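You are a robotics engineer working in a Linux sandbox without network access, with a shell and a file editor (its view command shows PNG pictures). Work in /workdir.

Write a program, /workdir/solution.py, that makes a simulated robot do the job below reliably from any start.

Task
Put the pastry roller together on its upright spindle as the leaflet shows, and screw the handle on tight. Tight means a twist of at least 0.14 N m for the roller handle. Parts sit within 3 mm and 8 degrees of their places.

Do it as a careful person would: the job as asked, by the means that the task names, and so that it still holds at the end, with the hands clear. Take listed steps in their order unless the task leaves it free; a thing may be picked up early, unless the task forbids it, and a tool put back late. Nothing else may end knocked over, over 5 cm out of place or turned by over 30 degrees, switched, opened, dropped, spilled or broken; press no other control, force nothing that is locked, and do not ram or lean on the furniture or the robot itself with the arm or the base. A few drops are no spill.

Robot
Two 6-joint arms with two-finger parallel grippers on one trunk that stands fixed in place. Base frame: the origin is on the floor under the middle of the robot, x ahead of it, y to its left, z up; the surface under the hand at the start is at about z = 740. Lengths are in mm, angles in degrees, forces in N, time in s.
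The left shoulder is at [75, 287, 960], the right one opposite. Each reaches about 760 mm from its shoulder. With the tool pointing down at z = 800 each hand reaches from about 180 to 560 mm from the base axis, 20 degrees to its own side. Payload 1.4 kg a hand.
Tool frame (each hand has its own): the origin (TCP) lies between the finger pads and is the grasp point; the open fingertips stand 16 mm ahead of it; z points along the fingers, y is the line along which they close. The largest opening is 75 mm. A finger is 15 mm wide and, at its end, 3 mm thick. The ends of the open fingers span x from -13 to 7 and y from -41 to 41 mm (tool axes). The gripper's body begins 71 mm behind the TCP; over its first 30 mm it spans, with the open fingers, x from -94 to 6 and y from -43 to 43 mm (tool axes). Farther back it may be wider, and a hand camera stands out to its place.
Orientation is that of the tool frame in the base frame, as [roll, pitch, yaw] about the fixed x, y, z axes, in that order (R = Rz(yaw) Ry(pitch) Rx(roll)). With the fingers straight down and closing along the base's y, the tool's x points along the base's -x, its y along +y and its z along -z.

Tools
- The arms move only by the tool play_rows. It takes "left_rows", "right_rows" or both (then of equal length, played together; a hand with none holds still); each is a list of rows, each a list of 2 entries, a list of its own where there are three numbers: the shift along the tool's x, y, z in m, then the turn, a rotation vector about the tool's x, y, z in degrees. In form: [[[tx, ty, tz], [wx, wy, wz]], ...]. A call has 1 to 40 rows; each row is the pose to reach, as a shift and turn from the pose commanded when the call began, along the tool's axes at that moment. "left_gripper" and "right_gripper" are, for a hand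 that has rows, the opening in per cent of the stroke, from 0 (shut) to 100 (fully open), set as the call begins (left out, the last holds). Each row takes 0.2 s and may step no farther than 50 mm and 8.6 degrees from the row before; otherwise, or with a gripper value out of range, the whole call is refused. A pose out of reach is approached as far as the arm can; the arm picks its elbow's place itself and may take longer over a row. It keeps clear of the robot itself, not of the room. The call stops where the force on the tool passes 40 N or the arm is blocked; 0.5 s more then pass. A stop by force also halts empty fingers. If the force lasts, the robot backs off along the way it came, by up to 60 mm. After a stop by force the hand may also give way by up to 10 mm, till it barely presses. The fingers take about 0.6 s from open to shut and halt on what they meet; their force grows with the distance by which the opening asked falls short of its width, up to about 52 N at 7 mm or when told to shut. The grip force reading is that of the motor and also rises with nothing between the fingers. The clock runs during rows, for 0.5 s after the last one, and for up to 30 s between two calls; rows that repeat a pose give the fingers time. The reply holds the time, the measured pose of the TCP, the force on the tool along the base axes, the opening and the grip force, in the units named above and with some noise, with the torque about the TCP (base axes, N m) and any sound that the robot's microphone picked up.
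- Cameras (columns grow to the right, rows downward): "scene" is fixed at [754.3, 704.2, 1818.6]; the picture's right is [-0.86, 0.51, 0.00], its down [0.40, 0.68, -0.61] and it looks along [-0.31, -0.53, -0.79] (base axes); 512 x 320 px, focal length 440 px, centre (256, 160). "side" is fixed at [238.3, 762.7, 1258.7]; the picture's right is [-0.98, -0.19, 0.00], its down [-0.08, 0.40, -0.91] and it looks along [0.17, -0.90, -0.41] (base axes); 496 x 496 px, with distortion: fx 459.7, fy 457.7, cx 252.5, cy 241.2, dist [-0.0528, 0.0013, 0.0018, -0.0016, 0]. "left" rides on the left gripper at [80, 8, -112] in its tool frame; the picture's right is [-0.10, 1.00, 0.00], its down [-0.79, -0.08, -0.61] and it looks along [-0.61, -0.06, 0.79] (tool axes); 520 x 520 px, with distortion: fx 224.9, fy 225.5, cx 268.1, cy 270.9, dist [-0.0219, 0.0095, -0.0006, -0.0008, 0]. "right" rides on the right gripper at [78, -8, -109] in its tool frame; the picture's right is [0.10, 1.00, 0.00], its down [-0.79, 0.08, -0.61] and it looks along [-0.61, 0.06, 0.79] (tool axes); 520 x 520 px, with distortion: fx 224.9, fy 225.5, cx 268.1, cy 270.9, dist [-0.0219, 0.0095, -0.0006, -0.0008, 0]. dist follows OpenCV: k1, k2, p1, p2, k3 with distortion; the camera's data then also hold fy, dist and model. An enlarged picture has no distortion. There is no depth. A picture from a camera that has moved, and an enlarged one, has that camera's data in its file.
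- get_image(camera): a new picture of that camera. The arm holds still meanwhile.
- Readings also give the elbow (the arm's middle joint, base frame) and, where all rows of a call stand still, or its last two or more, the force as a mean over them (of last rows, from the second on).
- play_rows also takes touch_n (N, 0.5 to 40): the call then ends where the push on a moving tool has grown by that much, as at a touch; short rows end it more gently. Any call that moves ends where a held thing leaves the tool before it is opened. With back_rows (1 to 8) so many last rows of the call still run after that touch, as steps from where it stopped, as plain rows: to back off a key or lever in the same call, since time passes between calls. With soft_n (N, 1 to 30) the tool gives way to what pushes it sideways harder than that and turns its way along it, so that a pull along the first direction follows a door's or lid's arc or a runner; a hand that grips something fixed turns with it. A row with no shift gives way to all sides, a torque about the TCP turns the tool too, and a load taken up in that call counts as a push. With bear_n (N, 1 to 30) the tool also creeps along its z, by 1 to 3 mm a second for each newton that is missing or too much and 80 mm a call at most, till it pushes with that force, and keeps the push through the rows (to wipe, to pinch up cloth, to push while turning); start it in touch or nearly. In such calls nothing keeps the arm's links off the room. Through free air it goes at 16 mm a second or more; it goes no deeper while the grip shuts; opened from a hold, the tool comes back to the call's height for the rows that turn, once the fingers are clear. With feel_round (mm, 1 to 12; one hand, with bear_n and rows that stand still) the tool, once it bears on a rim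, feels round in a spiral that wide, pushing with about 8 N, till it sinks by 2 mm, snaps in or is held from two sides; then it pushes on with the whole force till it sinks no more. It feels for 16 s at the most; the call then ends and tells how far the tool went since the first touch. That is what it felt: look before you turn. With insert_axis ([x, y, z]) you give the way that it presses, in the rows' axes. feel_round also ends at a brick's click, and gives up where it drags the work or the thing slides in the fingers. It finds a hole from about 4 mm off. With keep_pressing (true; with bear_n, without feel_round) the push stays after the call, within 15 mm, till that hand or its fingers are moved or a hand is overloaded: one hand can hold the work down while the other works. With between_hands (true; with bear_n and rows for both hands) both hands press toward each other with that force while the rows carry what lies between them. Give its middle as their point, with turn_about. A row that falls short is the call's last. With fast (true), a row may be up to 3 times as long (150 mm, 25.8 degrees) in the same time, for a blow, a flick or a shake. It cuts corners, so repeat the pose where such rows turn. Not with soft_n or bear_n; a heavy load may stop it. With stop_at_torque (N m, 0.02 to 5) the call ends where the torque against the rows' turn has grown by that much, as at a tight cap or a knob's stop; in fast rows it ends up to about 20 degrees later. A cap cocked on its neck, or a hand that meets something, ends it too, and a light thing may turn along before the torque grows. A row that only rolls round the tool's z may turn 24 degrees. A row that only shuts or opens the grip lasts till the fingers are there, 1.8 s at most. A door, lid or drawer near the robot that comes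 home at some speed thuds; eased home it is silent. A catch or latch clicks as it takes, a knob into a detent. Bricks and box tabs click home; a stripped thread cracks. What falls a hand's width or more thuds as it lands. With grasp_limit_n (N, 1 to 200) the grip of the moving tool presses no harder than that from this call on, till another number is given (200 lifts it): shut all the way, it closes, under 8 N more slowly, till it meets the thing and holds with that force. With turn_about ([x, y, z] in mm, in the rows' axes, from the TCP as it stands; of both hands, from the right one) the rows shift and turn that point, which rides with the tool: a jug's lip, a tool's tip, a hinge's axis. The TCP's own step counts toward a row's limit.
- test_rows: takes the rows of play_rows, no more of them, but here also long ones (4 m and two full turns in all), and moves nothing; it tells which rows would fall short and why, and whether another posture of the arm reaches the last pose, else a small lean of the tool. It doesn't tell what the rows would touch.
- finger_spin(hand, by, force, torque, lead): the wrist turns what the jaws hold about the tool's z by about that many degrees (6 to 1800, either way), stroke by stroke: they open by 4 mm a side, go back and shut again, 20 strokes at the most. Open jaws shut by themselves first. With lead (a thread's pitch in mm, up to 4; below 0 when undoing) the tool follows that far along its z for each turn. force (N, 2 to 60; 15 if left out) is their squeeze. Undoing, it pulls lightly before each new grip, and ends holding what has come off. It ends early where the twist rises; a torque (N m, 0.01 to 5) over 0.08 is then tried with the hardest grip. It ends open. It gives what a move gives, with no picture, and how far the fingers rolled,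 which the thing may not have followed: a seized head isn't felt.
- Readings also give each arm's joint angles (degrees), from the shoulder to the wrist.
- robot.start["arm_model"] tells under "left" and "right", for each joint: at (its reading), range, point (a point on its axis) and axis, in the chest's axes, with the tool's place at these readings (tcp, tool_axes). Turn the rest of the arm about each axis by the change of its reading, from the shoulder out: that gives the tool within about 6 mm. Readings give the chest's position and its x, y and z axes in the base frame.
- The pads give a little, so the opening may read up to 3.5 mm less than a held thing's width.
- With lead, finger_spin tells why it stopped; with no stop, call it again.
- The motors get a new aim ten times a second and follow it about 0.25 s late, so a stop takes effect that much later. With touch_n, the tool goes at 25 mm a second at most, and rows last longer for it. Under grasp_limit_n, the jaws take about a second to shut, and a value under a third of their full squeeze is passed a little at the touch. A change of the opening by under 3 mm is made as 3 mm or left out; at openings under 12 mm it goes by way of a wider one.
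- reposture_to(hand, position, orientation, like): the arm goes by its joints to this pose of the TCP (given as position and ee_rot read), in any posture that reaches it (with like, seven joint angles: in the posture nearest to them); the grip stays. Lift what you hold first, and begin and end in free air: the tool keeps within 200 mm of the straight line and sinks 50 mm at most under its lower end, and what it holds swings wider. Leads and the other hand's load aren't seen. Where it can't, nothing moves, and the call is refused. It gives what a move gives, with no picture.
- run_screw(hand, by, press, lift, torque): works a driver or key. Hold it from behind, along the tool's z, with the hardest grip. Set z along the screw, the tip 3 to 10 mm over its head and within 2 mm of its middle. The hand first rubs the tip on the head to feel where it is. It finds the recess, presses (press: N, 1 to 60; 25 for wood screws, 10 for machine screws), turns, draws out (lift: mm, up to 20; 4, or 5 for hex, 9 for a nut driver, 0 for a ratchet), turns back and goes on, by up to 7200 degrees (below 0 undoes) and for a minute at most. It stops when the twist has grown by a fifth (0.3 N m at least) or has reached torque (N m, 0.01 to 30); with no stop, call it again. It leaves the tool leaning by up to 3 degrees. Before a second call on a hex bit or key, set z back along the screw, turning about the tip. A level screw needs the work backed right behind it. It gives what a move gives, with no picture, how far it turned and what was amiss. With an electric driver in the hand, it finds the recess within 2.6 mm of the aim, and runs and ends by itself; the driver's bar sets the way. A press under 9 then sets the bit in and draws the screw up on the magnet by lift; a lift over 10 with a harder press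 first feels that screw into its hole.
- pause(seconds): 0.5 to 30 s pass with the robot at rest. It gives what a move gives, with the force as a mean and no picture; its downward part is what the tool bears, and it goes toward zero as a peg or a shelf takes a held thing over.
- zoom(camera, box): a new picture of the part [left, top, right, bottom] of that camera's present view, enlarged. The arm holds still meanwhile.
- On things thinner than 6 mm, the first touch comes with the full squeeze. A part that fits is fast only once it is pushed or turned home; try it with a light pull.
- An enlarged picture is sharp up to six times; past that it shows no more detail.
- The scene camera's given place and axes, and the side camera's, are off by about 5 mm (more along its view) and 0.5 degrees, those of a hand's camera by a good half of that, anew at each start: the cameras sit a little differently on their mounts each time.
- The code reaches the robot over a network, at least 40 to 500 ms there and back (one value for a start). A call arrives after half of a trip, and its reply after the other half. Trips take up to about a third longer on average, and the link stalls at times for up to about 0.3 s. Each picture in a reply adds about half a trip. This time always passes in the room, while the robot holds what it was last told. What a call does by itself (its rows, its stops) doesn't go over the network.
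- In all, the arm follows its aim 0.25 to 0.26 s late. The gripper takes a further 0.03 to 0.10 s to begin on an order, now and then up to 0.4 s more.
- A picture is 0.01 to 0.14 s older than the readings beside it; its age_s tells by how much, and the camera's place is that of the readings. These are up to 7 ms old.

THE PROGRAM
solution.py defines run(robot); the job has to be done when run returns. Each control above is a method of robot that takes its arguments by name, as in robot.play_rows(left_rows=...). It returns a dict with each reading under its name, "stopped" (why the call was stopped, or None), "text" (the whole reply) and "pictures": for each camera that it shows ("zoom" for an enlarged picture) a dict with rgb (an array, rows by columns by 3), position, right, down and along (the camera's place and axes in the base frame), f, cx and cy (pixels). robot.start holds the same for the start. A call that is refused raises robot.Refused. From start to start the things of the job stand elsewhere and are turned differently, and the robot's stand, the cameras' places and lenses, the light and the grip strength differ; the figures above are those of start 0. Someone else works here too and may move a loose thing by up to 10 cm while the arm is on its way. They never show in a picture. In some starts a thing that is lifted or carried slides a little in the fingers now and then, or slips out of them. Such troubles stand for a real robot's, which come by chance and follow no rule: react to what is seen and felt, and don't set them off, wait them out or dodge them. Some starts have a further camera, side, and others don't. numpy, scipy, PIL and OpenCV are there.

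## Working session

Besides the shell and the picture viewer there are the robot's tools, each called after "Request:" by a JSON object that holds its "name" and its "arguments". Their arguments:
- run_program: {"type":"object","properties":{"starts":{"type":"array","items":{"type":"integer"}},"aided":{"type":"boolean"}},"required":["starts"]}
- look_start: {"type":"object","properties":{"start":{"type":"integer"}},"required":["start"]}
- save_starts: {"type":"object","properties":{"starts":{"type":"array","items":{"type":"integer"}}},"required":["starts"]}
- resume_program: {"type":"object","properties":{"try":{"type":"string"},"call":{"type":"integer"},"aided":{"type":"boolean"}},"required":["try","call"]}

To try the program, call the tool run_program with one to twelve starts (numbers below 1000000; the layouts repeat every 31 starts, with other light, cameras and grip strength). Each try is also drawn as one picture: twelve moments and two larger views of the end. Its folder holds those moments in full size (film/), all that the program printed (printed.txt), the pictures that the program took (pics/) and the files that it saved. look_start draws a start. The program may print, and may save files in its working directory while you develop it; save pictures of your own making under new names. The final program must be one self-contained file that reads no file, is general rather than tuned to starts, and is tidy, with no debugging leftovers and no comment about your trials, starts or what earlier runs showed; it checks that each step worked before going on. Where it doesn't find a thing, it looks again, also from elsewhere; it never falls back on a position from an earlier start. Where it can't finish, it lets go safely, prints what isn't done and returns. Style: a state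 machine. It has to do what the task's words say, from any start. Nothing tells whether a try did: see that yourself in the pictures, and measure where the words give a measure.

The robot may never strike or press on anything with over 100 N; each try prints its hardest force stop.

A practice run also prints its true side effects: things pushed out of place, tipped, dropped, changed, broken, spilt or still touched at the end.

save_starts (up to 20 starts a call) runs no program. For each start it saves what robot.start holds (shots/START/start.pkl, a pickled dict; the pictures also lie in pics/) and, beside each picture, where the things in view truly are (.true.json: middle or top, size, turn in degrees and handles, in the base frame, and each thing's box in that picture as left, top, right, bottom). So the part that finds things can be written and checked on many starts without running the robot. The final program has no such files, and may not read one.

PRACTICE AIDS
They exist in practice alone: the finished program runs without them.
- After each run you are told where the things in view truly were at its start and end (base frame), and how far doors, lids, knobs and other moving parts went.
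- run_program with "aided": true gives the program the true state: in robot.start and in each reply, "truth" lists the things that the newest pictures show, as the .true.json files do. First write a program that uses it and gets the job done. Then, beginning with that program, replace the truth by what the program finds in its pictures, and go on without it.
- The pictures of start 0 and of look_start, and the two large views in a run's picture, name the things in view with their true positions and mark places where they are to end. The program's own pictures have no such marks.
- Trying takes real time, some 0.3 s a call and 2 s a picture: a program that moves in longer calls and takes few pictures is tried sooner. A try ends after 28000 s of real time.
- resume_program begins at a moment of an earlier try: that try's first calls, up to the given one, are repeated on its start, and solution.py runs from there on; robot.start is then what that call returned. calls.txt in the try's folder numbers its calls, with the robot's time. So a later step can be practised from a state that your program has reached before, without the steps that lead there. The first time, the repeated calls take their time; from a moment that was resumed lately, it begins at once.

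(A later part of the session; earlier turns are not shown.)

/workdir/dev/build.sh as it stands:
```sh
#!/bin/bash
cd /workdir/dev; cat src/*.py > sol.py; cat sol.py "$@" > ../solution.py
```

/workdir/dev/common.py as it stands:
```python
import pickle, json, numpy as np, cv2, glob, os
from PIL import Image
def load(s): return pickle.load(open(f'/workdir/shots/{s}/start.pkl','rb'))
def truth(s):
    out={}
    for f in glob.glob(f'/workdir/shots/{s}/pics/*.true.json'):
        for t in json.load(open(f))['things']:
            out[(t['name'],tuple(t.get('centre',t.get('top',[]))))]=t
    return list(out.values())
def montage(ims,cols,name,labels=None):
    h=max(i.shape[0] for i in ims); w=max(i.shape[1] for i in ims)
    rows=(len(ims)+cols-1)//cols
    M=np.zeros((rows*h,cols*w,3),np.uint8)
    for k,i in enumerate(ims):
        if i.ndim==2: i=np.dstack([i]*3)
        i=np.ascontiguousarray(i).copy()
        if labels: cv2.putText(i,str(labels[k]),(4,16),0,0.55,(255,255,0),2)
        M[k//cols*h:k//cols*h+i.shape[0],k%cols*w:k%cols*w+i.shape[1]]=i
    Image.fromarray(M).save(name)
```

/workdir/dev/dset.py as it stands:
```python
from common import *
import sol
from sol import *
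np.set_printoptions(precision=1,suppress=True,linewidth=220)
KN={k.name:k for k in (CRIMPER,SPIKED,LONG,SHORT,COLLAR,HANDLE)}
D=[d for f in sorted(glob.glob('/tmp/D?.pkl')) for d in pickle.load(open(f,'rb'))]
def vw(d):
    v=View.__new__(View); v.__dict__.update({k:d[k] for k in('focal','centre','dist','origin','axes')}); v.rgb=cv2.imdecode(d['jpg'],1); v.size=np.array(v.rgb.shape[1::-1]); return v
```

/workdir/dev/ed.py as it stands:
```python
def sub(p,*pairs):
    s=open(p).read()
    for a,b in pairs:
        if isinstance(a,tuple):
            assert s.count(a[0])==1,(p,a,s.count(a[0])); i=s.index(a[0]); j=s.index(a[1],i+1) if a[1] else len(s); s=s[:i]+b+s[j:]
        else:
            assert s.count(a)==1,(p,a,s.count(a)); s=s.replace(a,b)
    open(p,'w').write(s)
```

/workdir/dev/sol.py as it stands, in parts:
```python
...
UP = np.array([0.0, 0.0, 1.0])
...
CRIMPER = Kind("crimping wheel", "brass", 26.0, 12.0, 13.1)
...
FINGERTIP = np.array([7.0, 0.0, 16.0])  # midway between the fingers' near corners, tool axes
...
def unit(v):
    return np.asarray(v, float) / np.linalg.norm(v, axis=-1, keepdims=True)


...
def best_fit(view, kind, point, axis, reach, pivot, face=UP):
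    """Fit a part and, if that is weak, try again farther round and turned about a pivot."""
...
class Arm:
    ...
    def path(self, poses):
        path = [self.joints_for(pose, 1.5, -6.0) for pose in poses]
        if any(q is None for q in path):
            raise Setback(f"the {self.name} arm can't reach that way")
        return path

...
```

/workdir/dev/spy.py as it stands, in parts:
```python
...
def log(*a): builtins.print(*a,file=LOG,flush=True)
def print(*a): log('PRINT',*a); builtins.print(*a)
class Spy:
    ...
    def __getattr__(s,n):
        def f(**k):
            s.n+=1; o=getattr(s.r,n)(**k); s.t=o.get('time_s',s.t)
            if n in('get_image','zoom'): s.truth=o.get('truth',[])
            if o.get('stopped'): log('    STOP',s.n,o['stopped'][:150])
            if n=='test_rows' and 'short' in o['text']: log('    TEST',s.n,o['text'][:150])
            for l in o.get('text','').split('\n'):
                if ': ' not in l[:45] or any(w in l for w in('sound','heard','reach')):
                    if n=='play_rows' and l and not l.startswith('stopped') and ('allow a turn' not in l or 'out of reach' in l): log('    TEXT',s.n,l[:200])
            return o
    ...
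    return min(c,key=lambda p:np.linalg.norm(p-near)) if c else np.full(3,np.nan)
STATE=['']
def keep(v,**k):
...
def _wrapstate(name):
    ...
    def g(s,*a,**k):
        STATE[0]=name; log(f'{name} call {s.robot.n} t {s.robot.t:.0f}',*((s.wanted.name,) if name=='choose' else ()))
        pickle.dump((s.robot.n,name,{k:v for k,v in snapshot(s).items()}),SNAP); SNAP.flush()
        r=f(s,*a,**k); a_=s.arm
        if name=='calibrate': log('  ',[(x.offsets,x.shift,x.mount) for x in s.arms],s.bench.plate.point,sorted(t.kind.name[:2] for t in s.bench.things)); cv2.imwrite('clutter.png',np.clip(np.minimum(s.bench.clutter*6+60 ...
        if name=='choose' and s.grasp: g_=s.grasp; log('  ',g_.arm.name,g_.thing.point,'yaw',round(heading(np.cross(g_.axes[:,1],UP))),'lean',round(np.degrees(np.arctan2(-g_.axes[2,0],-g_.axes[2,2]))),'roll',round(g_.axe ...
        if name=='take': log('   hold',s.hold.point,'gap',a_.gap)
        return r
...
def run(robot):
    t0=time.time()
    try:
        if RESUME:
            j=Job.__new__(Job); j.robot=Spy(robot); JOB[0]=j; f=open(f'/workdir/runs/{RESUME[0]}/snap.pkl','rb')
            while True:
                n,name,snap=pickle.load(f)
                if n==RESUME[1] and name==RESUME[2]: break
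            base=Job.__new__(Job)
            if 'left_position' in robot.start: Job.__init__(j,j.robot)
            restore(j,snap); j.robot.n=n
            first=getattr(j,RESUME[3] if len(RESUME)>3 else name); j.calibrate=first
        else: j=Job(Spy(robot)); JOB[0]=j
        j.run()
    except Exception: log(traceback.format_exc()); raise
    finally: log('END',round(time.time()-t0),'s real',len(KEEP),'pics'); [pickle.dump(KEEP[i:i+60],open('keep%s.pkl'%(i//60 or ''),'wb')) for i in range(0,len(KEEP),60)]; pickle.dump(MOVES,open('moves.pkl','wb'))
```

View /workdir/dev/m1.png

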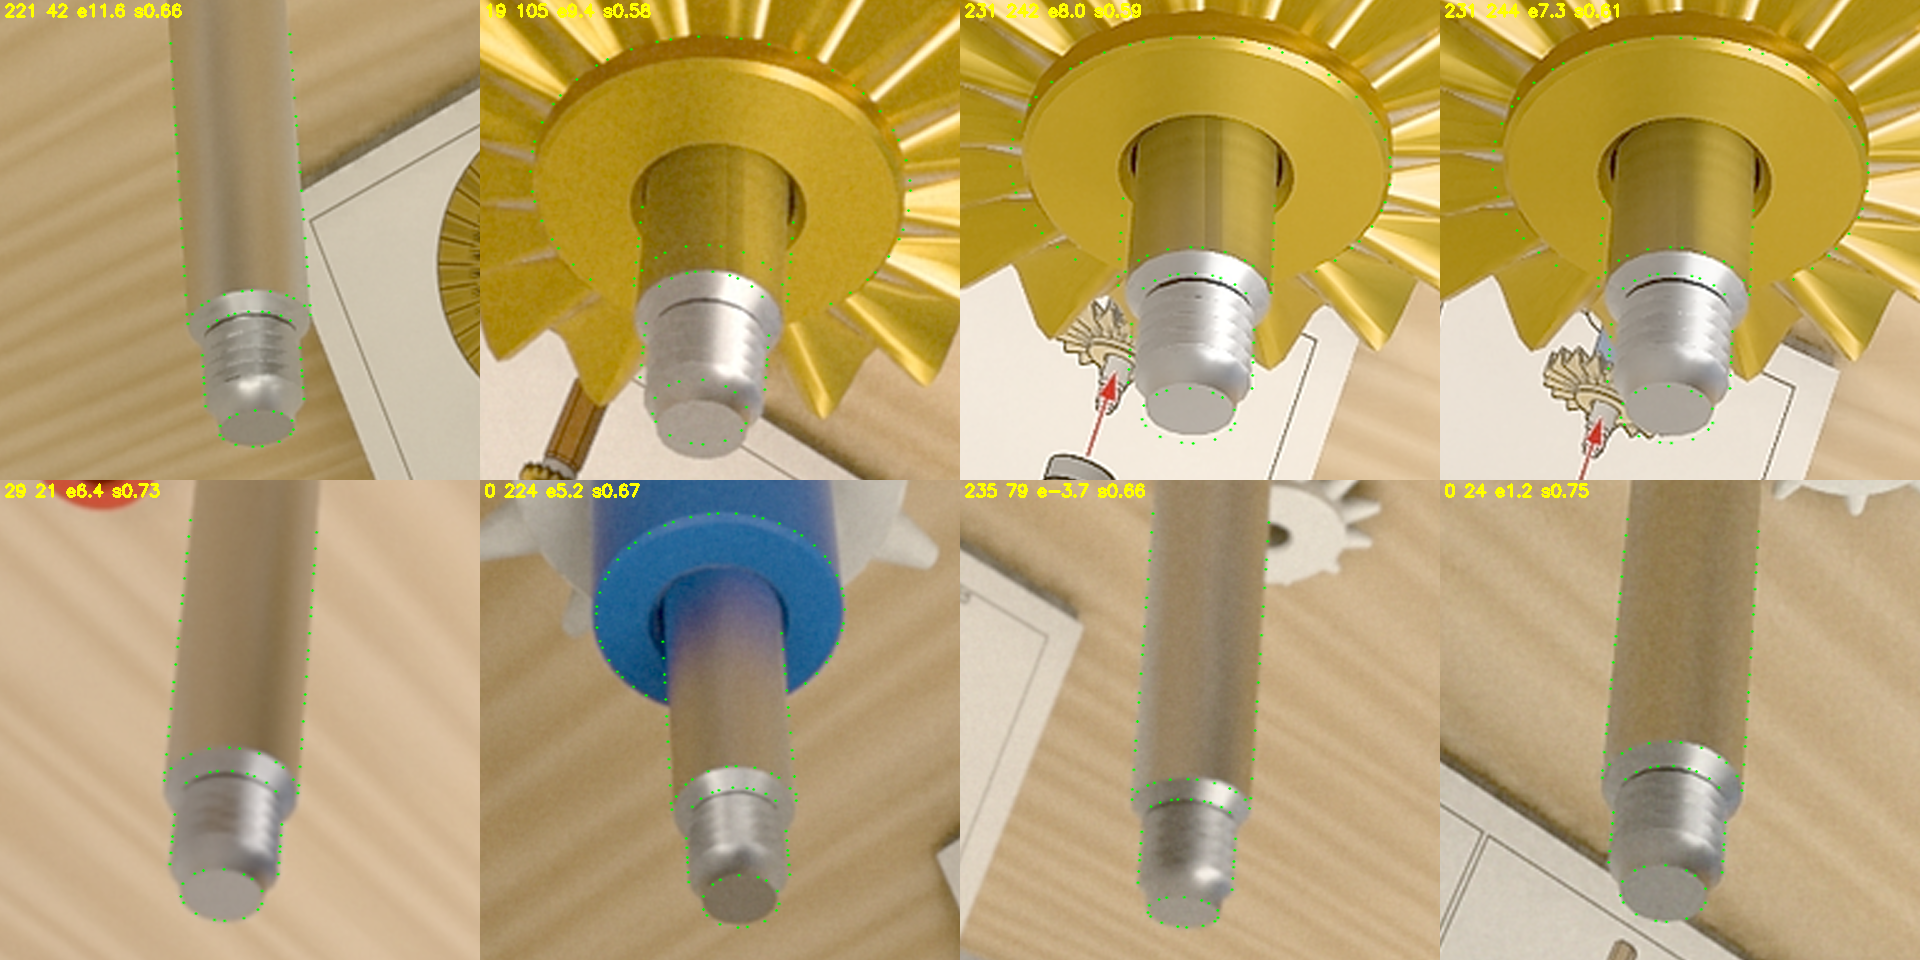

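```bash
cd /workdir/dev; python3 - <<'E' && echo ok
from dset import *
print(D[0].keys(), {d['st'] for d in D})
ims=[];lab=[]
for d in D:
    if d['st']=='take' and d['kind']=='crimping wheel':
        v=vw(d); r=best_fit(v,CRIMPER,d['guess'],UP,6,UP); P,A=d['pose']; f=P+A@FINGERTIP; u=unit(np.cross(A[:,1],UP))
        print(d['run'],d['i'],'ahead of corner',round((r[0]-f)@u,1),'corner z',round((f-r[0])[2],1),'lean',round(np.degrees(np.arctan2(-A[2,0],-A[2,2]))))
        if d['run']=='029_start29': ims.append(cv2.resize((255*(v.rgb/255.)**0.7).astype('u1'),(480,480))); lab.append(d['i'])
montage(ims[-6:],3,'m2.png',lab[-6:])
E
```

```text
dict_keys(['run', 'i', 'st', 'arm', 'jpg', 'focal', 'centre', 'dist', 'origin', 'axes', 'pose', 'stack', 'kind', 'guess', 'axis', 'floor', 'fit']) {'align', 'take'}
029_start0 16 ahead of corner 4.4 corner z -4.1 lean 25
029_start0 223 ahead of corner 4.4 corner z -4.0 lean 25
029_start17 16 ahead of corner 4.5 corner z -4.1 lean 25
029_start19 16 ahead of corner 2.5 corner z -4.2 lean 25
029_start19 98 ahead of corner 0.1 corner z -4.0 lean 35
029_start29 16 ahead of corner 9.4 corner z 1.9 lean -20
029_start29 19 ahead of corner 3.1 corner z -4.7 lean 25
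029_start29 65 ahead of corner 5.6 corner z -5.9 lean -30
029_start29 66 ahead of corner 7.7 corner z 5.0 lean -30
029_start29 69 ahead of corner 7.9 corner z -3.6 lean 25
029_start29 70 ahead of corner 3.5 corner z -4.0 lean 25
029_start29 85 ahead of corner 2.9 corner z -4.0 lean 25
029_start221 16 ahead of corner 4.4 corner z -4.6 lean 40
029_start231 16 ahead of corner 4.6 corner z -4.3 lean 30
029_start231 86 ahead of corner 1.1 corner z -4.5 lean 35
029_start235 16 ahead of corner 1.5 corner z -5.0 lean 35
029_start237 16 ahead of corner 3.0 corner z -4.7 lean 40
029_start237 151 ahead of corner 3.6 corner z -4.3 lean 40
ok
```

View /workdir/dev/m2.png

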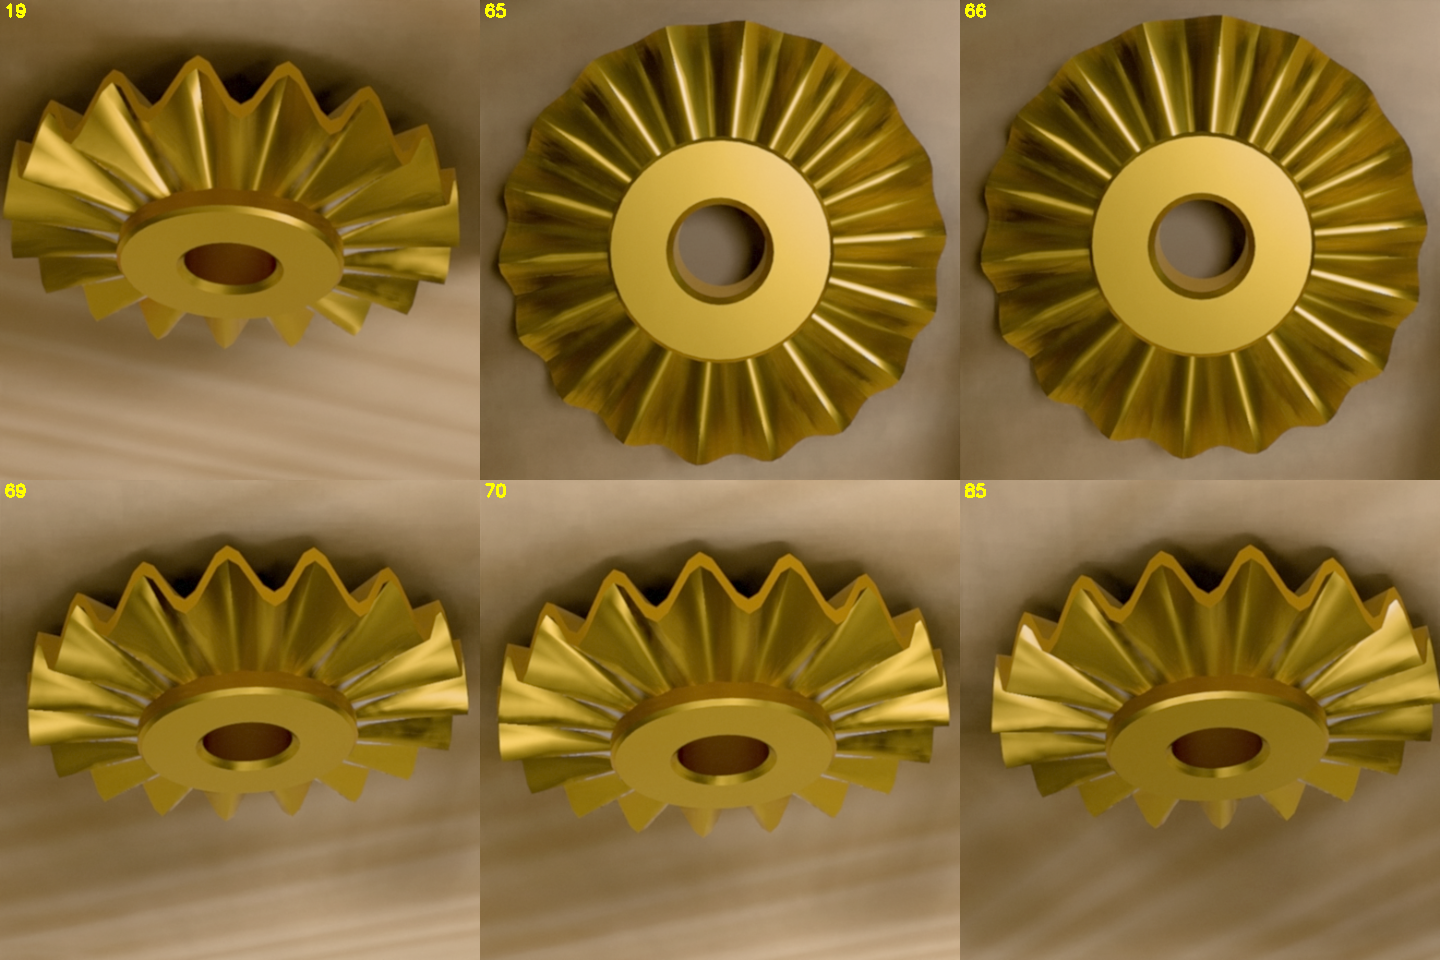

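```bash
cd /workdir/dev; python3 - <<'E'
from ed import sub
sub('spy.py',("""        r=f(s,*a,**k); a_=s.arm
""","""        try: r=f(s,*a,**k)
        except (Setback,s.robot.Refused): raise
        except Exception: log(traceback.format_exc()); raise Bug()
        a_=s.arm
        if name=='approach': log('   trim',a_.trim,'next',r.__name__)
"""),("STATE=['']","class Bug(BaseException): pass\nSETBACKS_ALLOWED=10\nSTATE=['']"),
("    except Exception: log(traceback.format_exc()); raise\n    finally","    except Bug: print('BUG')\n    except Exception: log(traceback.format_exc()); raise\n    finally"),
("o['stopped'][:150]","o['stopped'][:250]"))
E
./build.sh spy.py; cd /tmp && python3 -c "
import sys; sys.path.insert(0,'/workdir'); import solution"; df -h /workdir | tail -1; du -sh /workdir/runs
```

```text
/dev/vda        252G  3.0G   79G   4% /
1.3G	/workdir/runs
```

Request:
{"name": "run_program", "arguments": {"starts": [221,235,29,17,319,338,318,336,311,316,322,331], "aided": true}}

```text
start 221: the program ran to its end; ended at 1086 s after 703 calls; force stops 0; side effects: none; picture: runs/030_start221/film.png
truly, at the start (base frame, mm): crimping wheel middle [446.0, 52.0, 746.0], turned 66.0 degrees; long spacer middle [560.0, -114.0, 749.0], turned -88.0 degrees; spiked wheel middle [535.0, 223.0, 746.0], turned -15.0 degrees; short spacer middle [530.0, -185.0, 745.0], turned 153.0 degrees; spiked wheel middle [628.0, 276.0, 746.0], turned -167.0 degrees; short spacer middle [623.0, 16.0, 745.0], turned -22.0 degrees; spiked wheel middle [459.0, 186.0, 746.0], turned -6.0 degrees; long spacer middle [350.0, 19.0, 749.0], turned -43.0 degrees; crimping wheel middle [577.0, 135.0, 746.0], turned -162.0 degrees; end collar middle [376.0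, 95.0, 744.0], turned -42.0 degrees; roller handle middle [397.0, -167.0, 754.0], turned 33.0 degrees; long card divider middle [492.0, 353.0, 766.0], turned 1.0 degrees; short card divider middle [491.0, 389.0, 766.0], turned 1.0 degrees; short card divider middle [490.0, 425.0, 766.0], turned 1.0 degrees; divider stand middle [491.0, 407.0, 750.0], turned -89.0 degrees; short card divider middle [489.0, 461.0, 766.0], turned 1.0 degrees
truly, at the end (base frame, mm): crimping wheel middle [541.0, 22.0, 829.0], turned 69.0 degrees; long spacer middle [560.0, -114.0, 749.0], turned -88.0 degrees; spiked wheel middle [541.0, 22.0, 881.0], turned -36.0 degrees; short spacer middle [541.0, 22.0, 870.0], turned 176.0 degrees; spiked wheel middle [628.0, 276.0, 746.0], turned -167.0 degrees; short spacer middle [623.0, 16.0, 745.0], turned -22.0 degrees; spiked wheel middle [541.0, 22.0, 859.0], turned -17.0 degrees; long spacer middle [541.0, 22.0, 844.0], turned -32.0 degrees; crimping wheel middle [577.0, 135.0, 746.0], turned -162.0 degrees; end collar middle [376.0, 95.0, 744.0], turned -42.0 degrees; roller handle middle [397.0, -167.0, 754.0], turned 33.0 degrees; long card divider middle [492.0, 353.0, 766.0], turned 1.0 degrees; short card divider middle [491.0, 389.0, 766.0], turned 1.0 degrees; short card divider middle [490.0, 425.0, 766.0], turned 1.0 degrees; divider stand middle [491.0, 407.0, 750.0], turned -89.0 degrees; short card divider middle [489.0, 461.0, 766.0], turned 1.0 degrees
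Setback: the right arm finds no clear way.
Setback: the right arm finds no clear way.
Setback: the right arm finds no clear way.
Setback: the right arm finds no clear way.
Setback: the right arm finds no clear way.
Setback: the right arm finds no clear way.
Setback: the right arm finds no clear way.
Setback: the right arm finds no clear way.
Setback: the right arm finds no clear way.
Setback: the right arm finds no clear way.
Setback: the right arm finds no clear way.
Not done: the short spacer is not on; the spiked wheel is not on; the long spacer is not on; the crimping wheel is not on; the end collar is not on; the roller handle is not on; the handle is not tight.

start 235: the program ran to its end; ended at 1086 s after 725 calls; force stops 0; side effects: none; picture: runs/030_start235/film.png
truly, at the start (base frame, mm): crimping wheel middle [371.0, 180.0, 746.0], turned -158.0 degrees; long spacer middle [461.0, -201.0, 749.0], turned 123.0 degrees; spiked wheel middle [598.0, -115.0, 746.0], turned 11.0 degrees; short spacer middle [454.0, -63.0, 745.0], turned 42.0 degrees; spiked wheel middle [714.0, 202.0, 746.0], turned 113.0 degrees; short spacer middle [624.0, -227.0, 745.0], turned 141.0 degrees; spiked wheel middle [418.0, 288.0, 746.0], turned 94.0 degrees; long spacer middle [470.0, -280.0, 749.0], turned 145.0 degrees; crimping wheel middle [525.0, 253.0, 746.0], turned -23.0 degrees; end collar middle [461.0, 140.0, 744.0], turned 86.0 degrees; roller handle middle [509.0, 158.0, 754.0], turned -89.0 degrees; long card divider middle [510.0, 366.0, 766.0], turned -4.0 degrees; short card divider middle [512.0, 402.0, 766.0], turned -4.0 degrees; short card divider middle [515.0, 438.0, 766.0], turned -4.0 degrees; divider stand middle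 [514.0, 420.0, 750.0], turned -94.0 degrees; short card divider middle [518.0, 474.0, 766.0], turned -4.0 degrees
truly, at the end (base frame, mm): crimping wheel middle [527.0, 33.0, 932.0], turned 157.0 degrees; long spacer middle [527.0, 33.0, 917.0], turned 140.0 degrees; spiked wheel middle [526.0, 33.0, 881.0], turned 20.0 degrees; short spacer middle [526.0, 33.0, 870.0], turned 48.0 degrees; spiked wheel middle [527.0, 33.0, 902.0], turned 85.0 degrees; short spacer middle [526.0, 33.0, 891.0], turned 160.0 degrees; spiked wheel middle [526.0, 33.0, 859.0], turned 30.0 degrees; long spacer middle [526.0, 33.0, 844.0], turned 168.0 degrees; crimping wheel middle [526.0, 33.0, 829.0], turned -38.0 degrees; end collar middle [527.0, 33.0, 943.0], turned 42.0 degrees; roller handle middle [526.0, 33.0, 987.0], turned 145.0 degrees; long card divider middle [510.0, 366.0, 766.0], turned -4.0 degrees; short card divider middle [512.0, 402.0, 766.0], turned -4.0 degrees; short card divider middle [515.0, 438.0, 766.0], turned -4.0 degrees
Setback: the roller handle does not show where it was seen.
The roller is assembled and its handle is tight.

start 29: the program ran to its end; ended at 675 s after 474 calls; force stops 0; side effects: none; picture: runs/030_start29/film.png
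truly, at the start (base frame, mm): crimping wheel middle [224.0, 65.0, 746.0], turned -57.0 degrees; long spacer middle [371.0, -205.0, 749.0], turned 168.0 degrees; spiked wheel middle [301.0, 148.0, 746.0], turned 167.0 degrees; short spacer middle [530.0, -212.0, 745.0], turned -12.0 degrees; spiked wheel middle [458.0, 238.0, 746.0], turned -24.0 degrees; short spacer middle [505.0, 89.0, 745.0], turned 171.0 degrees; spiked wheel middle [274.0, -38.0, 746.0], turned 129.0 degrees; long spacer middle [354.0, -109.0, 749.0], turned -151.0 degrees; crimping wheel middle [196.0, 203.0, 746.0], turned 69.0 degrees; end collar middle [177.0, -168.0, 744.0], turned 162.0 degrees; roller handle middle [295.0, -207.0, 754.0], turned 118.0 degrees; roller spindle middle [375.0, -2.0, 853.0], turned -90.0 degrees; long card divider middle [335.0, 329.0, 766.0], turned 0.0 degrees; short card divider middle [335.0, 365.0, 766.0], turned 0.0 degrees; short card divider middle [335.0, 401.0, 766.0], turned 0.0 degrees; divider stand middle [335.0, 383.0, 750.0], turned -90.0 degrees
truly, at the end (base frame, mm): crimping wheel middle [376.0, -2.0, 829.0], turned -49.0 degrees; long spacer middle [376.0, -2.0, 844.0], turned -167.0 degrees; spiked wheel middle [376.0, -2.0, 902.0], turned 160.0 degrees; short spacer middle [376.0, -2.0, 870.0], turned 21.0 degrees; spiked wheel middle [376.0, -2.0, 881.0], turned -58.0 degrees; short spacer middle [376.0, -2.0, 891.0], turned 153.0 degrees; spiked wheel middle [376.0, -2.0, 859.0], turned 141.0 degrees; long spacer middle [376.0, -2.0, 917.0], turned -115.0 degrees; crimping wheel middle [376.0, -1.0, 932.0], turned 104.0 degrees; end collar middle [177.0, -168.0, 744.0], turned 162.0 degrees; roller handle middle [295.0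, -207.0, 754.0], turned 118.0 degrees; roller spindle middle [376.0, -2.0, 853.0], turned -90.0 degrees; leaflet middle [714.0, -75.0, 873.0], turned -91.0 degrees; long card divider middle [335.0, 329.0, 766.0], turned 0.0 degrees
Setback: the roller handle does not show where it was seen.
Setback: no end collar was found.
Setback: the left arm would fall short of a pose.
Setback: the left arm would fall short of a pose.
Setback: the left arm would fall short of a pose.
Setback: the left arm would fall short of a pose.
Setback: the left arm would fall short of a pose.
Setback: the left arm would fall short of a pose.
Setback: the left arm would fall short of a pose.
Setback: the left arm would fall short of a pose.
Setback: the left arm would fall short of a pose.
While drawing clear: the left arm would fall short of a pose.
Not done: the end collar is not on; the roller handle is not on; the handle is not tight.

start 17: the program ran to its end; ended at 1113 s after 765 calls; force stops 0; side effects: none; picture: runs/030_start17/film.png
truly, at the start (base frame, mm): crimping wheel middle [250.0, 94.0, 746.0], turned 27.0 degrees; long spacer middle [206.0, -119.0, 749.0], turned 24.0 degrees; spiked wheel middle [249.0, -26.0, 746.0], turned -179.0 degrees; short spacer middle [511.0, -132.0, 745.0], turned 21.0 degrees; spiked wheel middle [254.0, 195.0, 746.0], turned 167.0 degrees; short spacer middle [309.0, -18.0, 745.0], turned 17.0 degrees; spiked wheel middle [404.0, 223.0, 746.0], turned 121.0 degrees; long spacer middle [460.0, -28.0, 749.0], turned -177.0 degrees; crimping wheel middle [428.0, 121.0, 746.0], turned 13.0 degrees; end collar middle [312.0, -134.0, 744.0], turned -92.0 degrees; roller handle middle [285.0, -214.0, 754.0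], turned 113.0 degrees; roller spindle middle [384.0, -42.0, 853.0], turned -88.0 degrees; long card divider middle [333.0, 287.0, 766.0], turned 2.0 degrees; short card divider middle [332.0, 323.0, 766.0], turned 2.0 degrees; short card divider middle [331.0, 359.0, 766.0], turned 2.0 degrees; divider stand middle [332.0, 341.0, 750.0], turned -88.0 degrees
truly, at the end (base frame, mm): crimping wheel middle [384.0, -42.0, 932.0], turned -19.0 degrees; long spacer middle [384.0, -42.0, 917.0], turned -20.0 degrees; spiked wheel middle [384.0, -42.0, 902.0], turned 132.0 degrees; short spacer middle [384.0, -42.0, 870.0], turned 36.0 degrees; spiked wheel middle [384.0, -42.0, 881.0], turned 120.0 degrees; short spacer middle [384.0, -42.0, 891.0], turned 20.0 degrees; spiked wheel middle [384.0, -42.0, 859.0], turned 85.0 degrees; long spacer middle [383.0, -42.0, 844.0], turned -174.0 degrees; crimping wheel middle [384.0, -42.0, 829.0], turned -8.0 degrees; end collar middle [384.0, -42.0, 943.0], turned -74.0 degrees; roller handle middle [384.0, -42.0, 987.0], turned -141.0 degrees; short card divider middle [332.0, 323.0, 766.0], turned 2.0 degrees; long card divider middle [333.0, 287.0, 766.0], turned 2.0 degrees; short card divider middle [331.0, 359.0, 766.0], turned 2.0 degrees; short card divider middle [330.0, 395.0, 766.0], turned 2.0 degrees; divider stand middle [332.0, 341.0, 750.0], turned -88.0 degrees
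The roller is assembled and its handle is tight.

start 319: the program ran to its end; ended at 988 s after 664 calls; force stops 0; side effects: none; picture: runs/030_start319/film.png
truly, at the start (base frame, mm): crimping wheel middle [566.0, 182.0, 746.0], turned 105.0 degrees; long spacer middle [416.0, -49.0, 749.0], turned 85.0 degrees; spiked wheel middle [362.0, 271.0, 746.0], turned 82.0 degrees; short spacer middle [524.0, -177.0, 745.0], turned -54.0 degrees; spiked wheel middle [623.0, 50.0, 746.0], turned 98.0 degrees; short spacer middle [690.0, 18.0, 745.0], turned 120.0 degrees; spiked wheel middle [439.0, -162.0, 746.0], turned -124.0 degrees; long spacer middle [459.0, 109.0, 749.0], turned -145.0 degrees; crimping wheel middle [436.0, 193.0, 746.0], turned 0.0 degrees; end collar middle [530.0, -113.0, 744.0], turned -142.0 degrees; roller handle middle [601.0, -121.0, 754.0], turned 101.0 degrees; long card divider middle [444.0, 350.0, 766.0], turned 6.0 degrees; short card divider middle [440.0, 386.0, 766.0], turned 6.0 degrees; short card divider middle [436.0, 421.0, 766.0], turned 6.0 degrees; divider stand middle [438.0, 404.0, 750.0], turned -84.0 degrees; roller spindle middle [520.0, 25.0, 853.0], turned -84.0 degrees
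truly, at the end (base frame, mm): crimping wheel middle [520.0, 25.0, 932.0], turned 84.0 degrees; long spacer middle [520.0, 25.0, 844.0], turned 75.0 degrees; spiked wheel middle [520.0, 25.0, 881.0], turned 48.0 degrees; short spacer middle [520.0, 25.0, 870.0], turned -34.0 degrees; spiked wheel middle [520.0, 25.0, 902.0], turned 133.0 degrees; short spacer middle [520.0, 25.0, 891.0], turned 125.0 degrees; spiked wheel middle [520.0, 25.0, 859.0], turned -111.0 degrees; long spacer middle [520.0, 25.0, 917.0], turned -135.0 degrees; crimping wheel middle [520.0, 25.0, 829.0], turned -19.0 degrees; end collar middle [520.0, 25.0, 943.0], turned -127.0 degrees; roller handle middle [520.0, 25.0, 987.0], turned -130.0 degrees; long card divider middle [444.0, 350.0, 766.0], turned 6.0 degrees; short card divider middle [440.0, 386.0, 766.0], turned 6.0 degrees; short card divider middle [436.0, 421.0, 766.0], turned 6.0 degrees; short card divider middle [432.0, 457.0, 766.0], turned 6.0 degrees; divider stand middle [438.0, 404.0, 750.0], turned -84.0 degrees
The roller is assembled and its handle is tight.

start 338: the program ran to its end; ended at 1130 s after 692 calls; force stops 0; side effects: none; picture: runs/030_start338/film.png
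truly, at the start (base frame, mm): crimping wheel middle [464.0, -247.0, 746.0], turned 31.0 degrees; long spacer middle [463.0, -329.0, 749.0], turned -85.0 degrees; spiked wheel middle [567.0, 84.0, 746.0], turned -165.0 degrees; short spacer middle [349.0, -62.0, 745.0], turned 41.0 degrees; spiked wheel middle [650.0, -58.0, 746.0], turned -81.0 degrees; short spacer middle [359.0, -282.0, 745.0], turned -169.0 degrees; spiked wheel middle [393.0, 23.0, 746.0], turned 86.0 degrees; long spacer middle [406.0, -38.0, 749.0], turned -15.0 degrees; crimping wheel middle [674.0, -143.0, 746.0], turned 58.0 degrees; end collar middle [471.0, 3.0, 744.0], turned 83.0 degrees; roller handle middle [529.0, -397.0, 754.0], turned 0.0 degrees; roller spindle middle [537.0, -95.0, 853.0], turned -89.0 degrees; long card divider middle [490.0, 235.0, 766.0], turned 1.0 degrees; short card divider middle [490.0, 271.0, 766.0], turned 1.0 degrees; short card divider middle [489.0, 307.0, 766.0], turned 1.0 degrees; divider stand middle [489.0, 289.0, 750.0], turned -89.0 degrees
truly, at the end (base frame, mm): crimping wheel middle [537.0, -95.0, 829.0], turned 40.0 degrees; long spacer middle [537.0, -95.0, 844.0], turned -62.0 degrees; spiked wheel middle [537.0, -95.0, 881.0], turned 175.0 degrees; short spacer middle [537.0, -95.0, 870.0], turned 6.0 degrees; spiked wheel middle [537.0, -95.0, 902.0], turned -117.0 degrees; short spacer middle [537.0, -95.0, 891.0], turned -113.0 degrees; spiked wheel middle [537.0, -95.0, 859.0], turned 45.0 degrees; long spacer middle [537.0, -95.0, 917.0], turned -35.0 degrees; crimping wheel middle [537.0, -95.0, 932.0], turned 62.0 degrees; end collar middle [537.0, -95.0, 943.0], turned 64.0 degrees; roller handle middle [537.0, -95.0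, 987.0], turned -159.0 degrees; short card divider middle [489.0, 307.0, 766.0], turned 1.0 degrees; short card divider middle [488.0, 343.0, 766.0], turned 1.0 degrees; short card divider middle [490.0, 271.0, 766.0], turned 1.0 degrees; long card divider middle [490.0, 235.0, 766.0], turned 1.0 degrees; divider stand middle [489.0, 289.0, 750.0], turned -89.0 degrees
The roller is assembled and its handle is tight.

start 318: the program ran to its end; ended at 909 s after 617 calls; force stops 0; side effects: none; picture: runs/030_start318/film.png
truly, at the start (base frame, mm): crimping wheel middle [311.0, -125.0, 746.0], turned -177.0 degrees; long spacer middle [513.0, 60.0, 749.0], turned -52.0 degrees; spiked wheel middle [576.0, -88.0, 746.0], turned 92.0 degrees; short spacer middle [631.0, -32.0, 745.0], turned 45.0 degrees; spiked wheel middle [618.0, -195.0, 746.0], turned 23.0 degrees; short spacer middle [553.0, -191.0, 745.0], turned -6.0 degrees; spiked wheel middle [389.0, -19.0, 746.0], turned -92.0 degrees; long spacer middle [383.0, -227.0, 749.0], turned -157.0 degrees; crimping wheel middle [377.0, 191.0, 746.0], turned 136.0 degrees; end collar middle [498.0, -204.0, 744.0], turned 66.0 degrees; roller handle middle [426.0, -194.0, 754.0], turned 13.0 degrees; roller spindle middle [487.0, -50.0, 853.0], turned -95.0 degrees; long card divider middle [473.0, 284.0, 766.0], turned -5.0 degrees; short card divider middle [476.0, 319.0, 766.0], turned -5.0 degrees; divider stand middle [477.0, 337.0, 750.0], turned -95.0 degrees; short card divider middle [479.0, 355.0, 766.0], turned -5.0 degrees
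truly, at the end (base frame, mm): crimping wheel middle [487.0, -50.0, 829.0], turned 156.0 degrees; long spacer middle [486.0, -49.0, 844.0], turned -68.0 degrees; spiked wheel middle [487.0, -49.0, 902.0], turned 48.0 degrees; short spacer middle [487.0, -49.0, 891.0], turned 31.0 degrees; spiked wheel middle [486.0, -49.0, 881.0], turned 66.0 degrees; short spacer middle [486.0, -49.0, 870.0], turned 6.0 degrees; spiked wheel middle [487.0, -49.0, 859.0], turned -81.0 degrees; long spacer middle [487.0, -49.0, 917.0], turned -178.0 degrees; crimping wheel middle [487.0, -49.0, 932.0], turned 100.0 degrees; end collar middle [487.0, -49.0, 943.0], turned 98.0 degrees; roller handle middle [487.0, -50.0, 987.0], turned -152.0 degrees; short card divider middle [476.0, 319.0, 766.0], turned -5.0 degrees; long card divider middle [473.0, 284.0, 766.0], turned -5.0 degrees; short card divider middle [479.0, 355.0, 766.0], turned -5.0 degrees; short card divider middle [482.0, 391.0, 766.0], turned -5.0 degrees; divider stand middle [477.0, 337.0, 750.0], turned -95.0 degrees
The roller is assembled and its handle is tight.

start 336: the program ran to its end; ended at 1007 s after 683 calls; force stops 0; side effects: none; picture: runs/030_start336/film.png
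truly, at the start (base frame, mm): crimping wheel middle [227.0, 33.0, 746.0], turned -27.0 degrees; long spacer middle [555.0, -173.0, 749.0], turned 73.0 degrees; spiked wheel middle [520.0, 190.0, 746.0], turned -149.0 degrees; short spacer middle [302.0, 33.0, 745.0], turned 105.0 degrees; spiked wheel middle [524.0, 55.0, 746.0], turned -44.0 degrees; short spacer middle [459.0, -198.0, 745.0], turned 139.0 degrees; spiked wheel middle [319.0, 288.0, 746.0], turned 162.0 degrees; long spacer middle [290.0, -166.0, 749.0], turned 155.0 degrees; crimping wheel middle [389.0, 180.0, 746.0], turned 96.0 degrees; end collar middle [286.0, -44.0, 744.0], turned 166.0 degrees; roller handle middle [327.0, -246.0, 754.0], turned 33.0 degrees; roller spindle middle [398.0, 22.0, 853.0], turned -93.0 degrees; long card divider middle [375.0, 354.0, 766.0], turned -3.0 degrees; short card divider middle [377.0, 390.0, 766.0], turned -3.0 degrees; divider stand middle [378.0, 408.0, 750.0], turned -93.0 degrees; short card divider middle [379.0, 426.0, 766.0], turned -3.0 degrees
truly, at the end (base frame, mm): crimping wheel middle [398.0, 22.0, 932.0], turned 58.0 degrees; long spacer middle [398.0, 22.0, 844.0], turned 96.0 degrees; spiked wheel middle [398.0, 22.0, 859.0], turned -179.0 degrees; short spacer middle [398.0, 22.0, 891.0], turned 67.0 degrees; spiked wheel middle [398.0, 21.0, 881.0], turned -52.0 degrees; short spacer middle [398.0, 21.0, 870.0], turned 162.0 degrees; spiked wheel middle [398.0, 22.0, 902.0], turned 71.0 degrees; long spacer middle [398.0, 22.0, 917.0], turned 172.0 degrees; crimping wheel middle [398.0, 21.0, 829.0], turned 68.0 degrees; end collar middle [398.0, 22.0, 943.0], turned 173.0 degrees; roller handle middle [398.0, 22.0, 987.0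], turned -124.0 degrees; long card divider middle [375.0, 354.0, 766.0], turned -3.0 degrees; short card divider middle [377.0, 390.0, 766.0], turned -3.0 degrees; short card divider middle [379.0, 426.0, 766.0], turned -3.0 degrees; divider stand middle [378.0, 408.0, 750.0], turned -93.0 degrees; short card divider middle [380.0, 462.0, 766.0], turned -3.0 degrees
Setback: the crimping wheel does not show on the stack.
The roller is assembled and its handle is tight.

start 311: the program ran to its end; ended at 990 s after 615 calls; force stops 1, the hardest at 40 N; side effects: none; picture: runs/030_start311/film.png
truly, at the start (base frame, mm): crimping wheel middle [401.0, 61.0, 746.0], turned 49.0 degrees; long spacer middle [551.0, 62.0, 749.0], turned 45.0 degrees; spiked wheel middle [357.0, 198.0, 746.0], turned 4.0 degrees; short spacer middle [289.0, -42.0, 745.0], turned 49.0 degrees; spiked wheel middle [579.0, -10.0, 746.0], turned 132.0 degrees; short spacer middle [536.0, -93.0, 745.0], turned -42.0 degrees; spiked wheel middle [452.0, 183.0, 746.0], turned 43.0 degrees; long spacer middle [292.0, 27.0, 749.0], turned -115.0 degrees; crimping wheel middle [312.0, 92.0, 746.0], turned 129.0 degrees; end collar middle [311.0, -344.0, 744.0], turned -80.0 degrees; roller handle middle [479.0, 65.0, 754.0], turned -26.0 degrees; long card divider middle [445.0, 299.0, 766.0], turned -4.0 degrees; short card divider middle [447.0, 335.0, 766.0], turned -4.0 degrees; short card divider middle [449.0, 371.0, 766.0], turned -4.0 degrees; divider stand middle [448.0, 353.0, 750.0], turned -94.0 degrees; short card divider middle [451.0, 407.0, 766.0], turned -4.0 degrees
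truly, at the end (base frame, mm): crimping wheel middle [464.0, -33.0, 932.0], turned 42.0 degrees; long spacer middle [464.0, -34.0, 917.0], turned -12.0 degrees; spiked wheel middle [464.0, -34.0, 881.0], turned -25.0 degrees; short spacer middle [463.0, -33.0, 870.0], turned 33.0 degrees; spiked wheel middle [464.0, -33.0, 902.0], turned 111.0 degrees; short spacer middle [464.0, -34.0, 891.0], turned -50.0 degrees; spiked wheel middle [464.0, -33.0, 859.0], turned 15.0 degrees; long spacer middle [464.0, -33.0, 844.0], turned -140.0 degrees; crimping wheel middle [464.0, -34.0, 829.0], turned 102.0 degrees; end collar middle [464.0, -33.0, 943.0], turned 3.0 degrees; roller handle middle [464.0, -33.0, 987.0], turned 138.0 degrees; long card divider middle [445.0, 299.0, 766.0], turned -4.0 degrees; short card divider middle [447.0, 335.0, 766.0], turned -4.0 degrees; short card divider middle [449.0, 371.0, 766.0], turned -4.0 degrees; short card divider middle [451.0, 407.0, 766.0], turned -4.0 degrees; divider stand middle [448.0, 353.0, 750.0], turned -94.0 degrees
The roller is assembled and its handle is tight.

start 316: the program ran to its end; ended at 1256 s after 867 calls; force stops 0; side effects: none; picture: runs/030_start316/film.png
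truly, at the start (base frame, mm): crimping wheel middle [342.0, 56.0, 746.0], turned 103.0 degrees; long spacer middle [392.0, -239.0, 749.0], turned -173.0 degrees; spiked wheel middle [379.0, 198.0, 746.0], turned -168.0 degrees; short spacer middle [520.0, 114.0, 745.0], turned 104.0 degrees; spiked wheel middle [589.0, -214.0, 746.0], turned -89.0 degrees; short spacer middle [436.0, -321.0, 745.0], turned -32.0 degrees; spiked wheel middle [337.0, -51.0, 746.0], turned 13.0 degrees; long spacer middle [652.0, -206.0, 749.0], turned -152.0 degrees; crimping wheel middle [393.0, -140.0, 746.0], turned 78.0 degrees; end collar middle [564.0, -31.0, 744.0], turned -94.0 degrees; roller handle middle [626.0, -117.0, 754.0], turned 59.0 degrees; roller spindle middle [470.0, -64.0, 853.0], turned -88.0 degrees; long card divider middle [420.0, 266.0, 766.0], turned 2.0 degrees; short card divider middle [419.0, 302.0, 766.0], turned 2.0 degrees; short card divider middle [418.0, 337.0, 766.0], turned 2.0 degrees; divider stand middle [419.0, 320.0, 750.0], turned -88.0 degrees
truly, at the end (base frame, mm): crimping wheel middle [470.0, -64.0, 932.0], turned 77.0 degrees; long spacer middle [471.0, -64.0, 844.0], turned -168.0 degrees; spiked wheel middle [471.0, -64.0, 902.0], turned 131.0 degrees; short spacer middle [471.0, -64.0, 891.0], turned 88.0 degrees; spiked wheel middle [471.0, -64.0, 881.0], turned -74.0 degrees; short spacer middle [470.0, -64.0, 870.0], turned -6.0 degrees; spiked wheel middle [470.0, -64.0, 859.0], turned -1.0 degrees; long spacer middle [470.0, -64.0, 917.0], turned -133.0 degrees; crimping wheel middle [470.0, -64.0, 829.0], turned 76.0 degrees; end collar middle [471.0, -64.0, 943.0], turned -80.0 degrees; roller handle middle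 [470.0, -64.0, 987.0], turned -146.0 degrees; short card divider middle [419.0, 302.0, 766.0], turned 2.0 degrees; short card divider middle [418.0, 337.0, 766.0], turned 2.0 degrees; long card divider middle [420.0, 266.0, 766.0], turned 2.0 degrees; short card divider middle [417.0, 373.0, 766.0], turned 2.0 degrees; divider stand middle [419.0, 320.0, 750.0], turned -88.0 degrees
Setback: the fingers did not come down round the spiked wheel.
Setback: the fingers did not come down round the roller handle.
The roller is assembled and its handle is tight.

start 322: the program ran to its end; ended at 976 s after 590 calls; force stops 0; side effects: none; picture: runs/030_start322/film.png
truly, at the start (base frame, mm): crimping wheel middle [365.0, 29.0, 746.0], turned -114.0 degrees; long spacer middle [271.0, -218.0, 749.0], turned -93.0 degrees; spiked wheel middle [359.0, 207.0, 746.0], turned 78.0 degrees; short spacer middle [279.0, 97.0, 745.0], turned -41.0 degrees; spiked wheel middle [501.0, 246.0, 746.0], turned -94.0 degrees; short spacer middle [477.0, -56.0, 745.0], turned -64.0 degrees; spiked wheel middle [346.0, 129.0, 746.0], turned -93.0 degrees; long spacer middle [514.0, -146.0, 749.0], turned 82.0 degrees; crimping wheel middle [469.0, 169.0, 746.0], turned 5.0 degrees; end collar middle [560.0, 26.0, 744.0], turned -89.0 degrees; roller handle middle [567.0, 194.0, 754.0], turned 98.0 degrees; long card divider middle [441.0, 366.0, 766.0], turned -6.0 degrees; short card divider middle [445.0, 401.0, 766.0], turned -6.0 degrees; short card divider middle [449.0, 437.0, 766.0], turned -6.0 degrees; divider stand middle [447.0, 419.0, 750.0], turned -96.0 degrees; roller spindle middle [448.0, 32.0, 853.0], turned -96.0 degrees
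truly, at the end (base frame, mm): crimping wheel middle [448.0, 32.0, 932.0], turned -125.0 degrees; long spacer middle [448.0, 32.0, 917.0], turned -65.0 degrees; spiked wheel middle [448.0, 32.0, 902.0], turned 83.0 degrees; short spacer middle [448.0, 32.0, 870.0], turned -23.0 degrees; spiked wheel middle [448.0, 32.0, 859.0], turned -127.0 degrees; short spacer middle [448.0, 32.0, 891.0], turned -117.0 degrees; spiked wheel middle [448.0, 32.0, 881.0], turned -101.0 degrees; long spacer middle [448.0, 32.0, 844.0], turned 101.0 degrees; crimping wheel middle [448.0, 32.0, 829.0], turned -17.0 degrees; end collar middle [448.0, 32.0, 943.0], turned -84.0 degrees; roller handle middle [448.0, 32.0, 987.0], turned 136.0 degrees; long card divider middle [441.0, 366.0, 766.0], turned -6.0 degrees; short card divider middle [445.0, 401.0, 766.0], turned -6.0 degrees; short card divider middle [449.0, 437.0, 766.0], turned -6.0 degrees; divider stand middle [447.0, 419.0, 750.0], turned -96.0 degrees; short card divider middle [452.0, 473.0, 766.0], turned -6.0 degrees
The roller is assembled and its handle is tight.

start 331: the program ran to its end; ended at 743 s after 440 calls; force stops 0; side effects: roller collar is still touched; picture: runs/030_start331/film.png
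truly, at the start (base frame, mm): crimping wheel middle [428.0, -67.0, 746.0], turned 0.0 degrees; long spacer middle [671.0, -48.0, 749.0], turned -118.0 degrees; spiked wheel middle [374.0, 172.0, 746.0], turned -101.0 degrees; short spacer middle [692.0, -248.0, 745.0], turned -17.0 degrees; spiked wheel middle [406.0, 83.0, 746.0], turned -43.0 degrees; short spacer middle [529.0, -329.0, 745.0], turned 42.0 degrees; spiked wheel middle [545.0, 67.0, 746.0], turned 4.0 degrees; long spacer middle [413.0, 5.0, 749.0], turned 112.0 degrees; crimping wheel middle [449.0, -218.0, 746.0], turned -66.0 degrees; end collar middle [353.0, -252.0, 744.0], turned -133.0 degrees; roller handle middle [605.0, -169.0, 754.0], turned -17.0 degrees; roller spindle middle [534.0, -82.0, 853.0], turned -87.0 degrees; short card divider middle [468.0, 354.0, 766.0], turned 3.0 degrees; short card divider middle [470.0, 318.0, 766.0], turned 3.0 degrees; mooncake tin middle [475.0, 566.0, 761.0], turned -87.0 degrees; short card divider middle [472.0, 282.0, 766.0], turned 3.0 degrees
truly, at the end (base frame, mm): crimping wheel middle [534.0, -82.0, 932.0], turned -8.0 degrees; long spacer middle [534.0, -82.0, 917.0], turned -147.0 degrees; spiked wheel middle [534.0, -82.0, 881.0], turned -133.0 degrees; short spacer middle [534.0, -82.0, 891.0], turned 4.0 degrees; spiked wheel middle [534.0, -82.0, 859.0], turned -65.0 degrees; short spacer middle [534.0, -82.0, 870.0], turned 69.0 degrees; spiked wheel middle [534.0, -82.0, 902.0], turned 23.0 degrees; long spacer middle [534.0, -82.0, 844.0], turned 82.0 degrees; crimping wheel middle [534.0, -82.0, 829.0], turned -47.0 degrees; end collar middle [554.0, -78.0, 971.0], turned -46.0 degrees; roller handle middle [431.0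, -239.0, 754.0], turned 10.0 degrees; roller spindle middle [534.0, -82.0, 853.0], turned -87.0 degrees; leaflet middle [837.0, -115.0, 873.0], turned -83.0 degrees; long card divider middle [474.0, 246.0, 766.0], turned 3.0 degrees; short card divider middle [470.0, 318.0, 766.0], turned 3.0 degrees; short card divider middle [468.0, 354.0, 766.0], turned 3.0 degrees
Setback: the right arm would fall short of a pose.
Setback: the right arm would fall short of a pose.
Setback: the right arm would fall short of a pose.
Setback: the right arm would fall short of a pose.
Setback: the right arm would fall short of a pose.
Setback: the right arm would fall short of a pose.
Setback: the right arm would fall short of a pose.
Setback: the right arm would fall short of a pose.
Setback: the right arm would fall short of a pose.
Setback: the right arm would fall short of a pose.
Setback: the right arm would fall short of a pose.
While drawing clear: the right arm would fall short of a pose.
While drawing clear: the right arm would fall short of a pose.
While drawing clear: the right arm would fall short of a pose.
While drawing clear: the right arm would fall short of a pose.
Not done: the end collar is not on; the roller handle is not on; the handle is not tight.
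```

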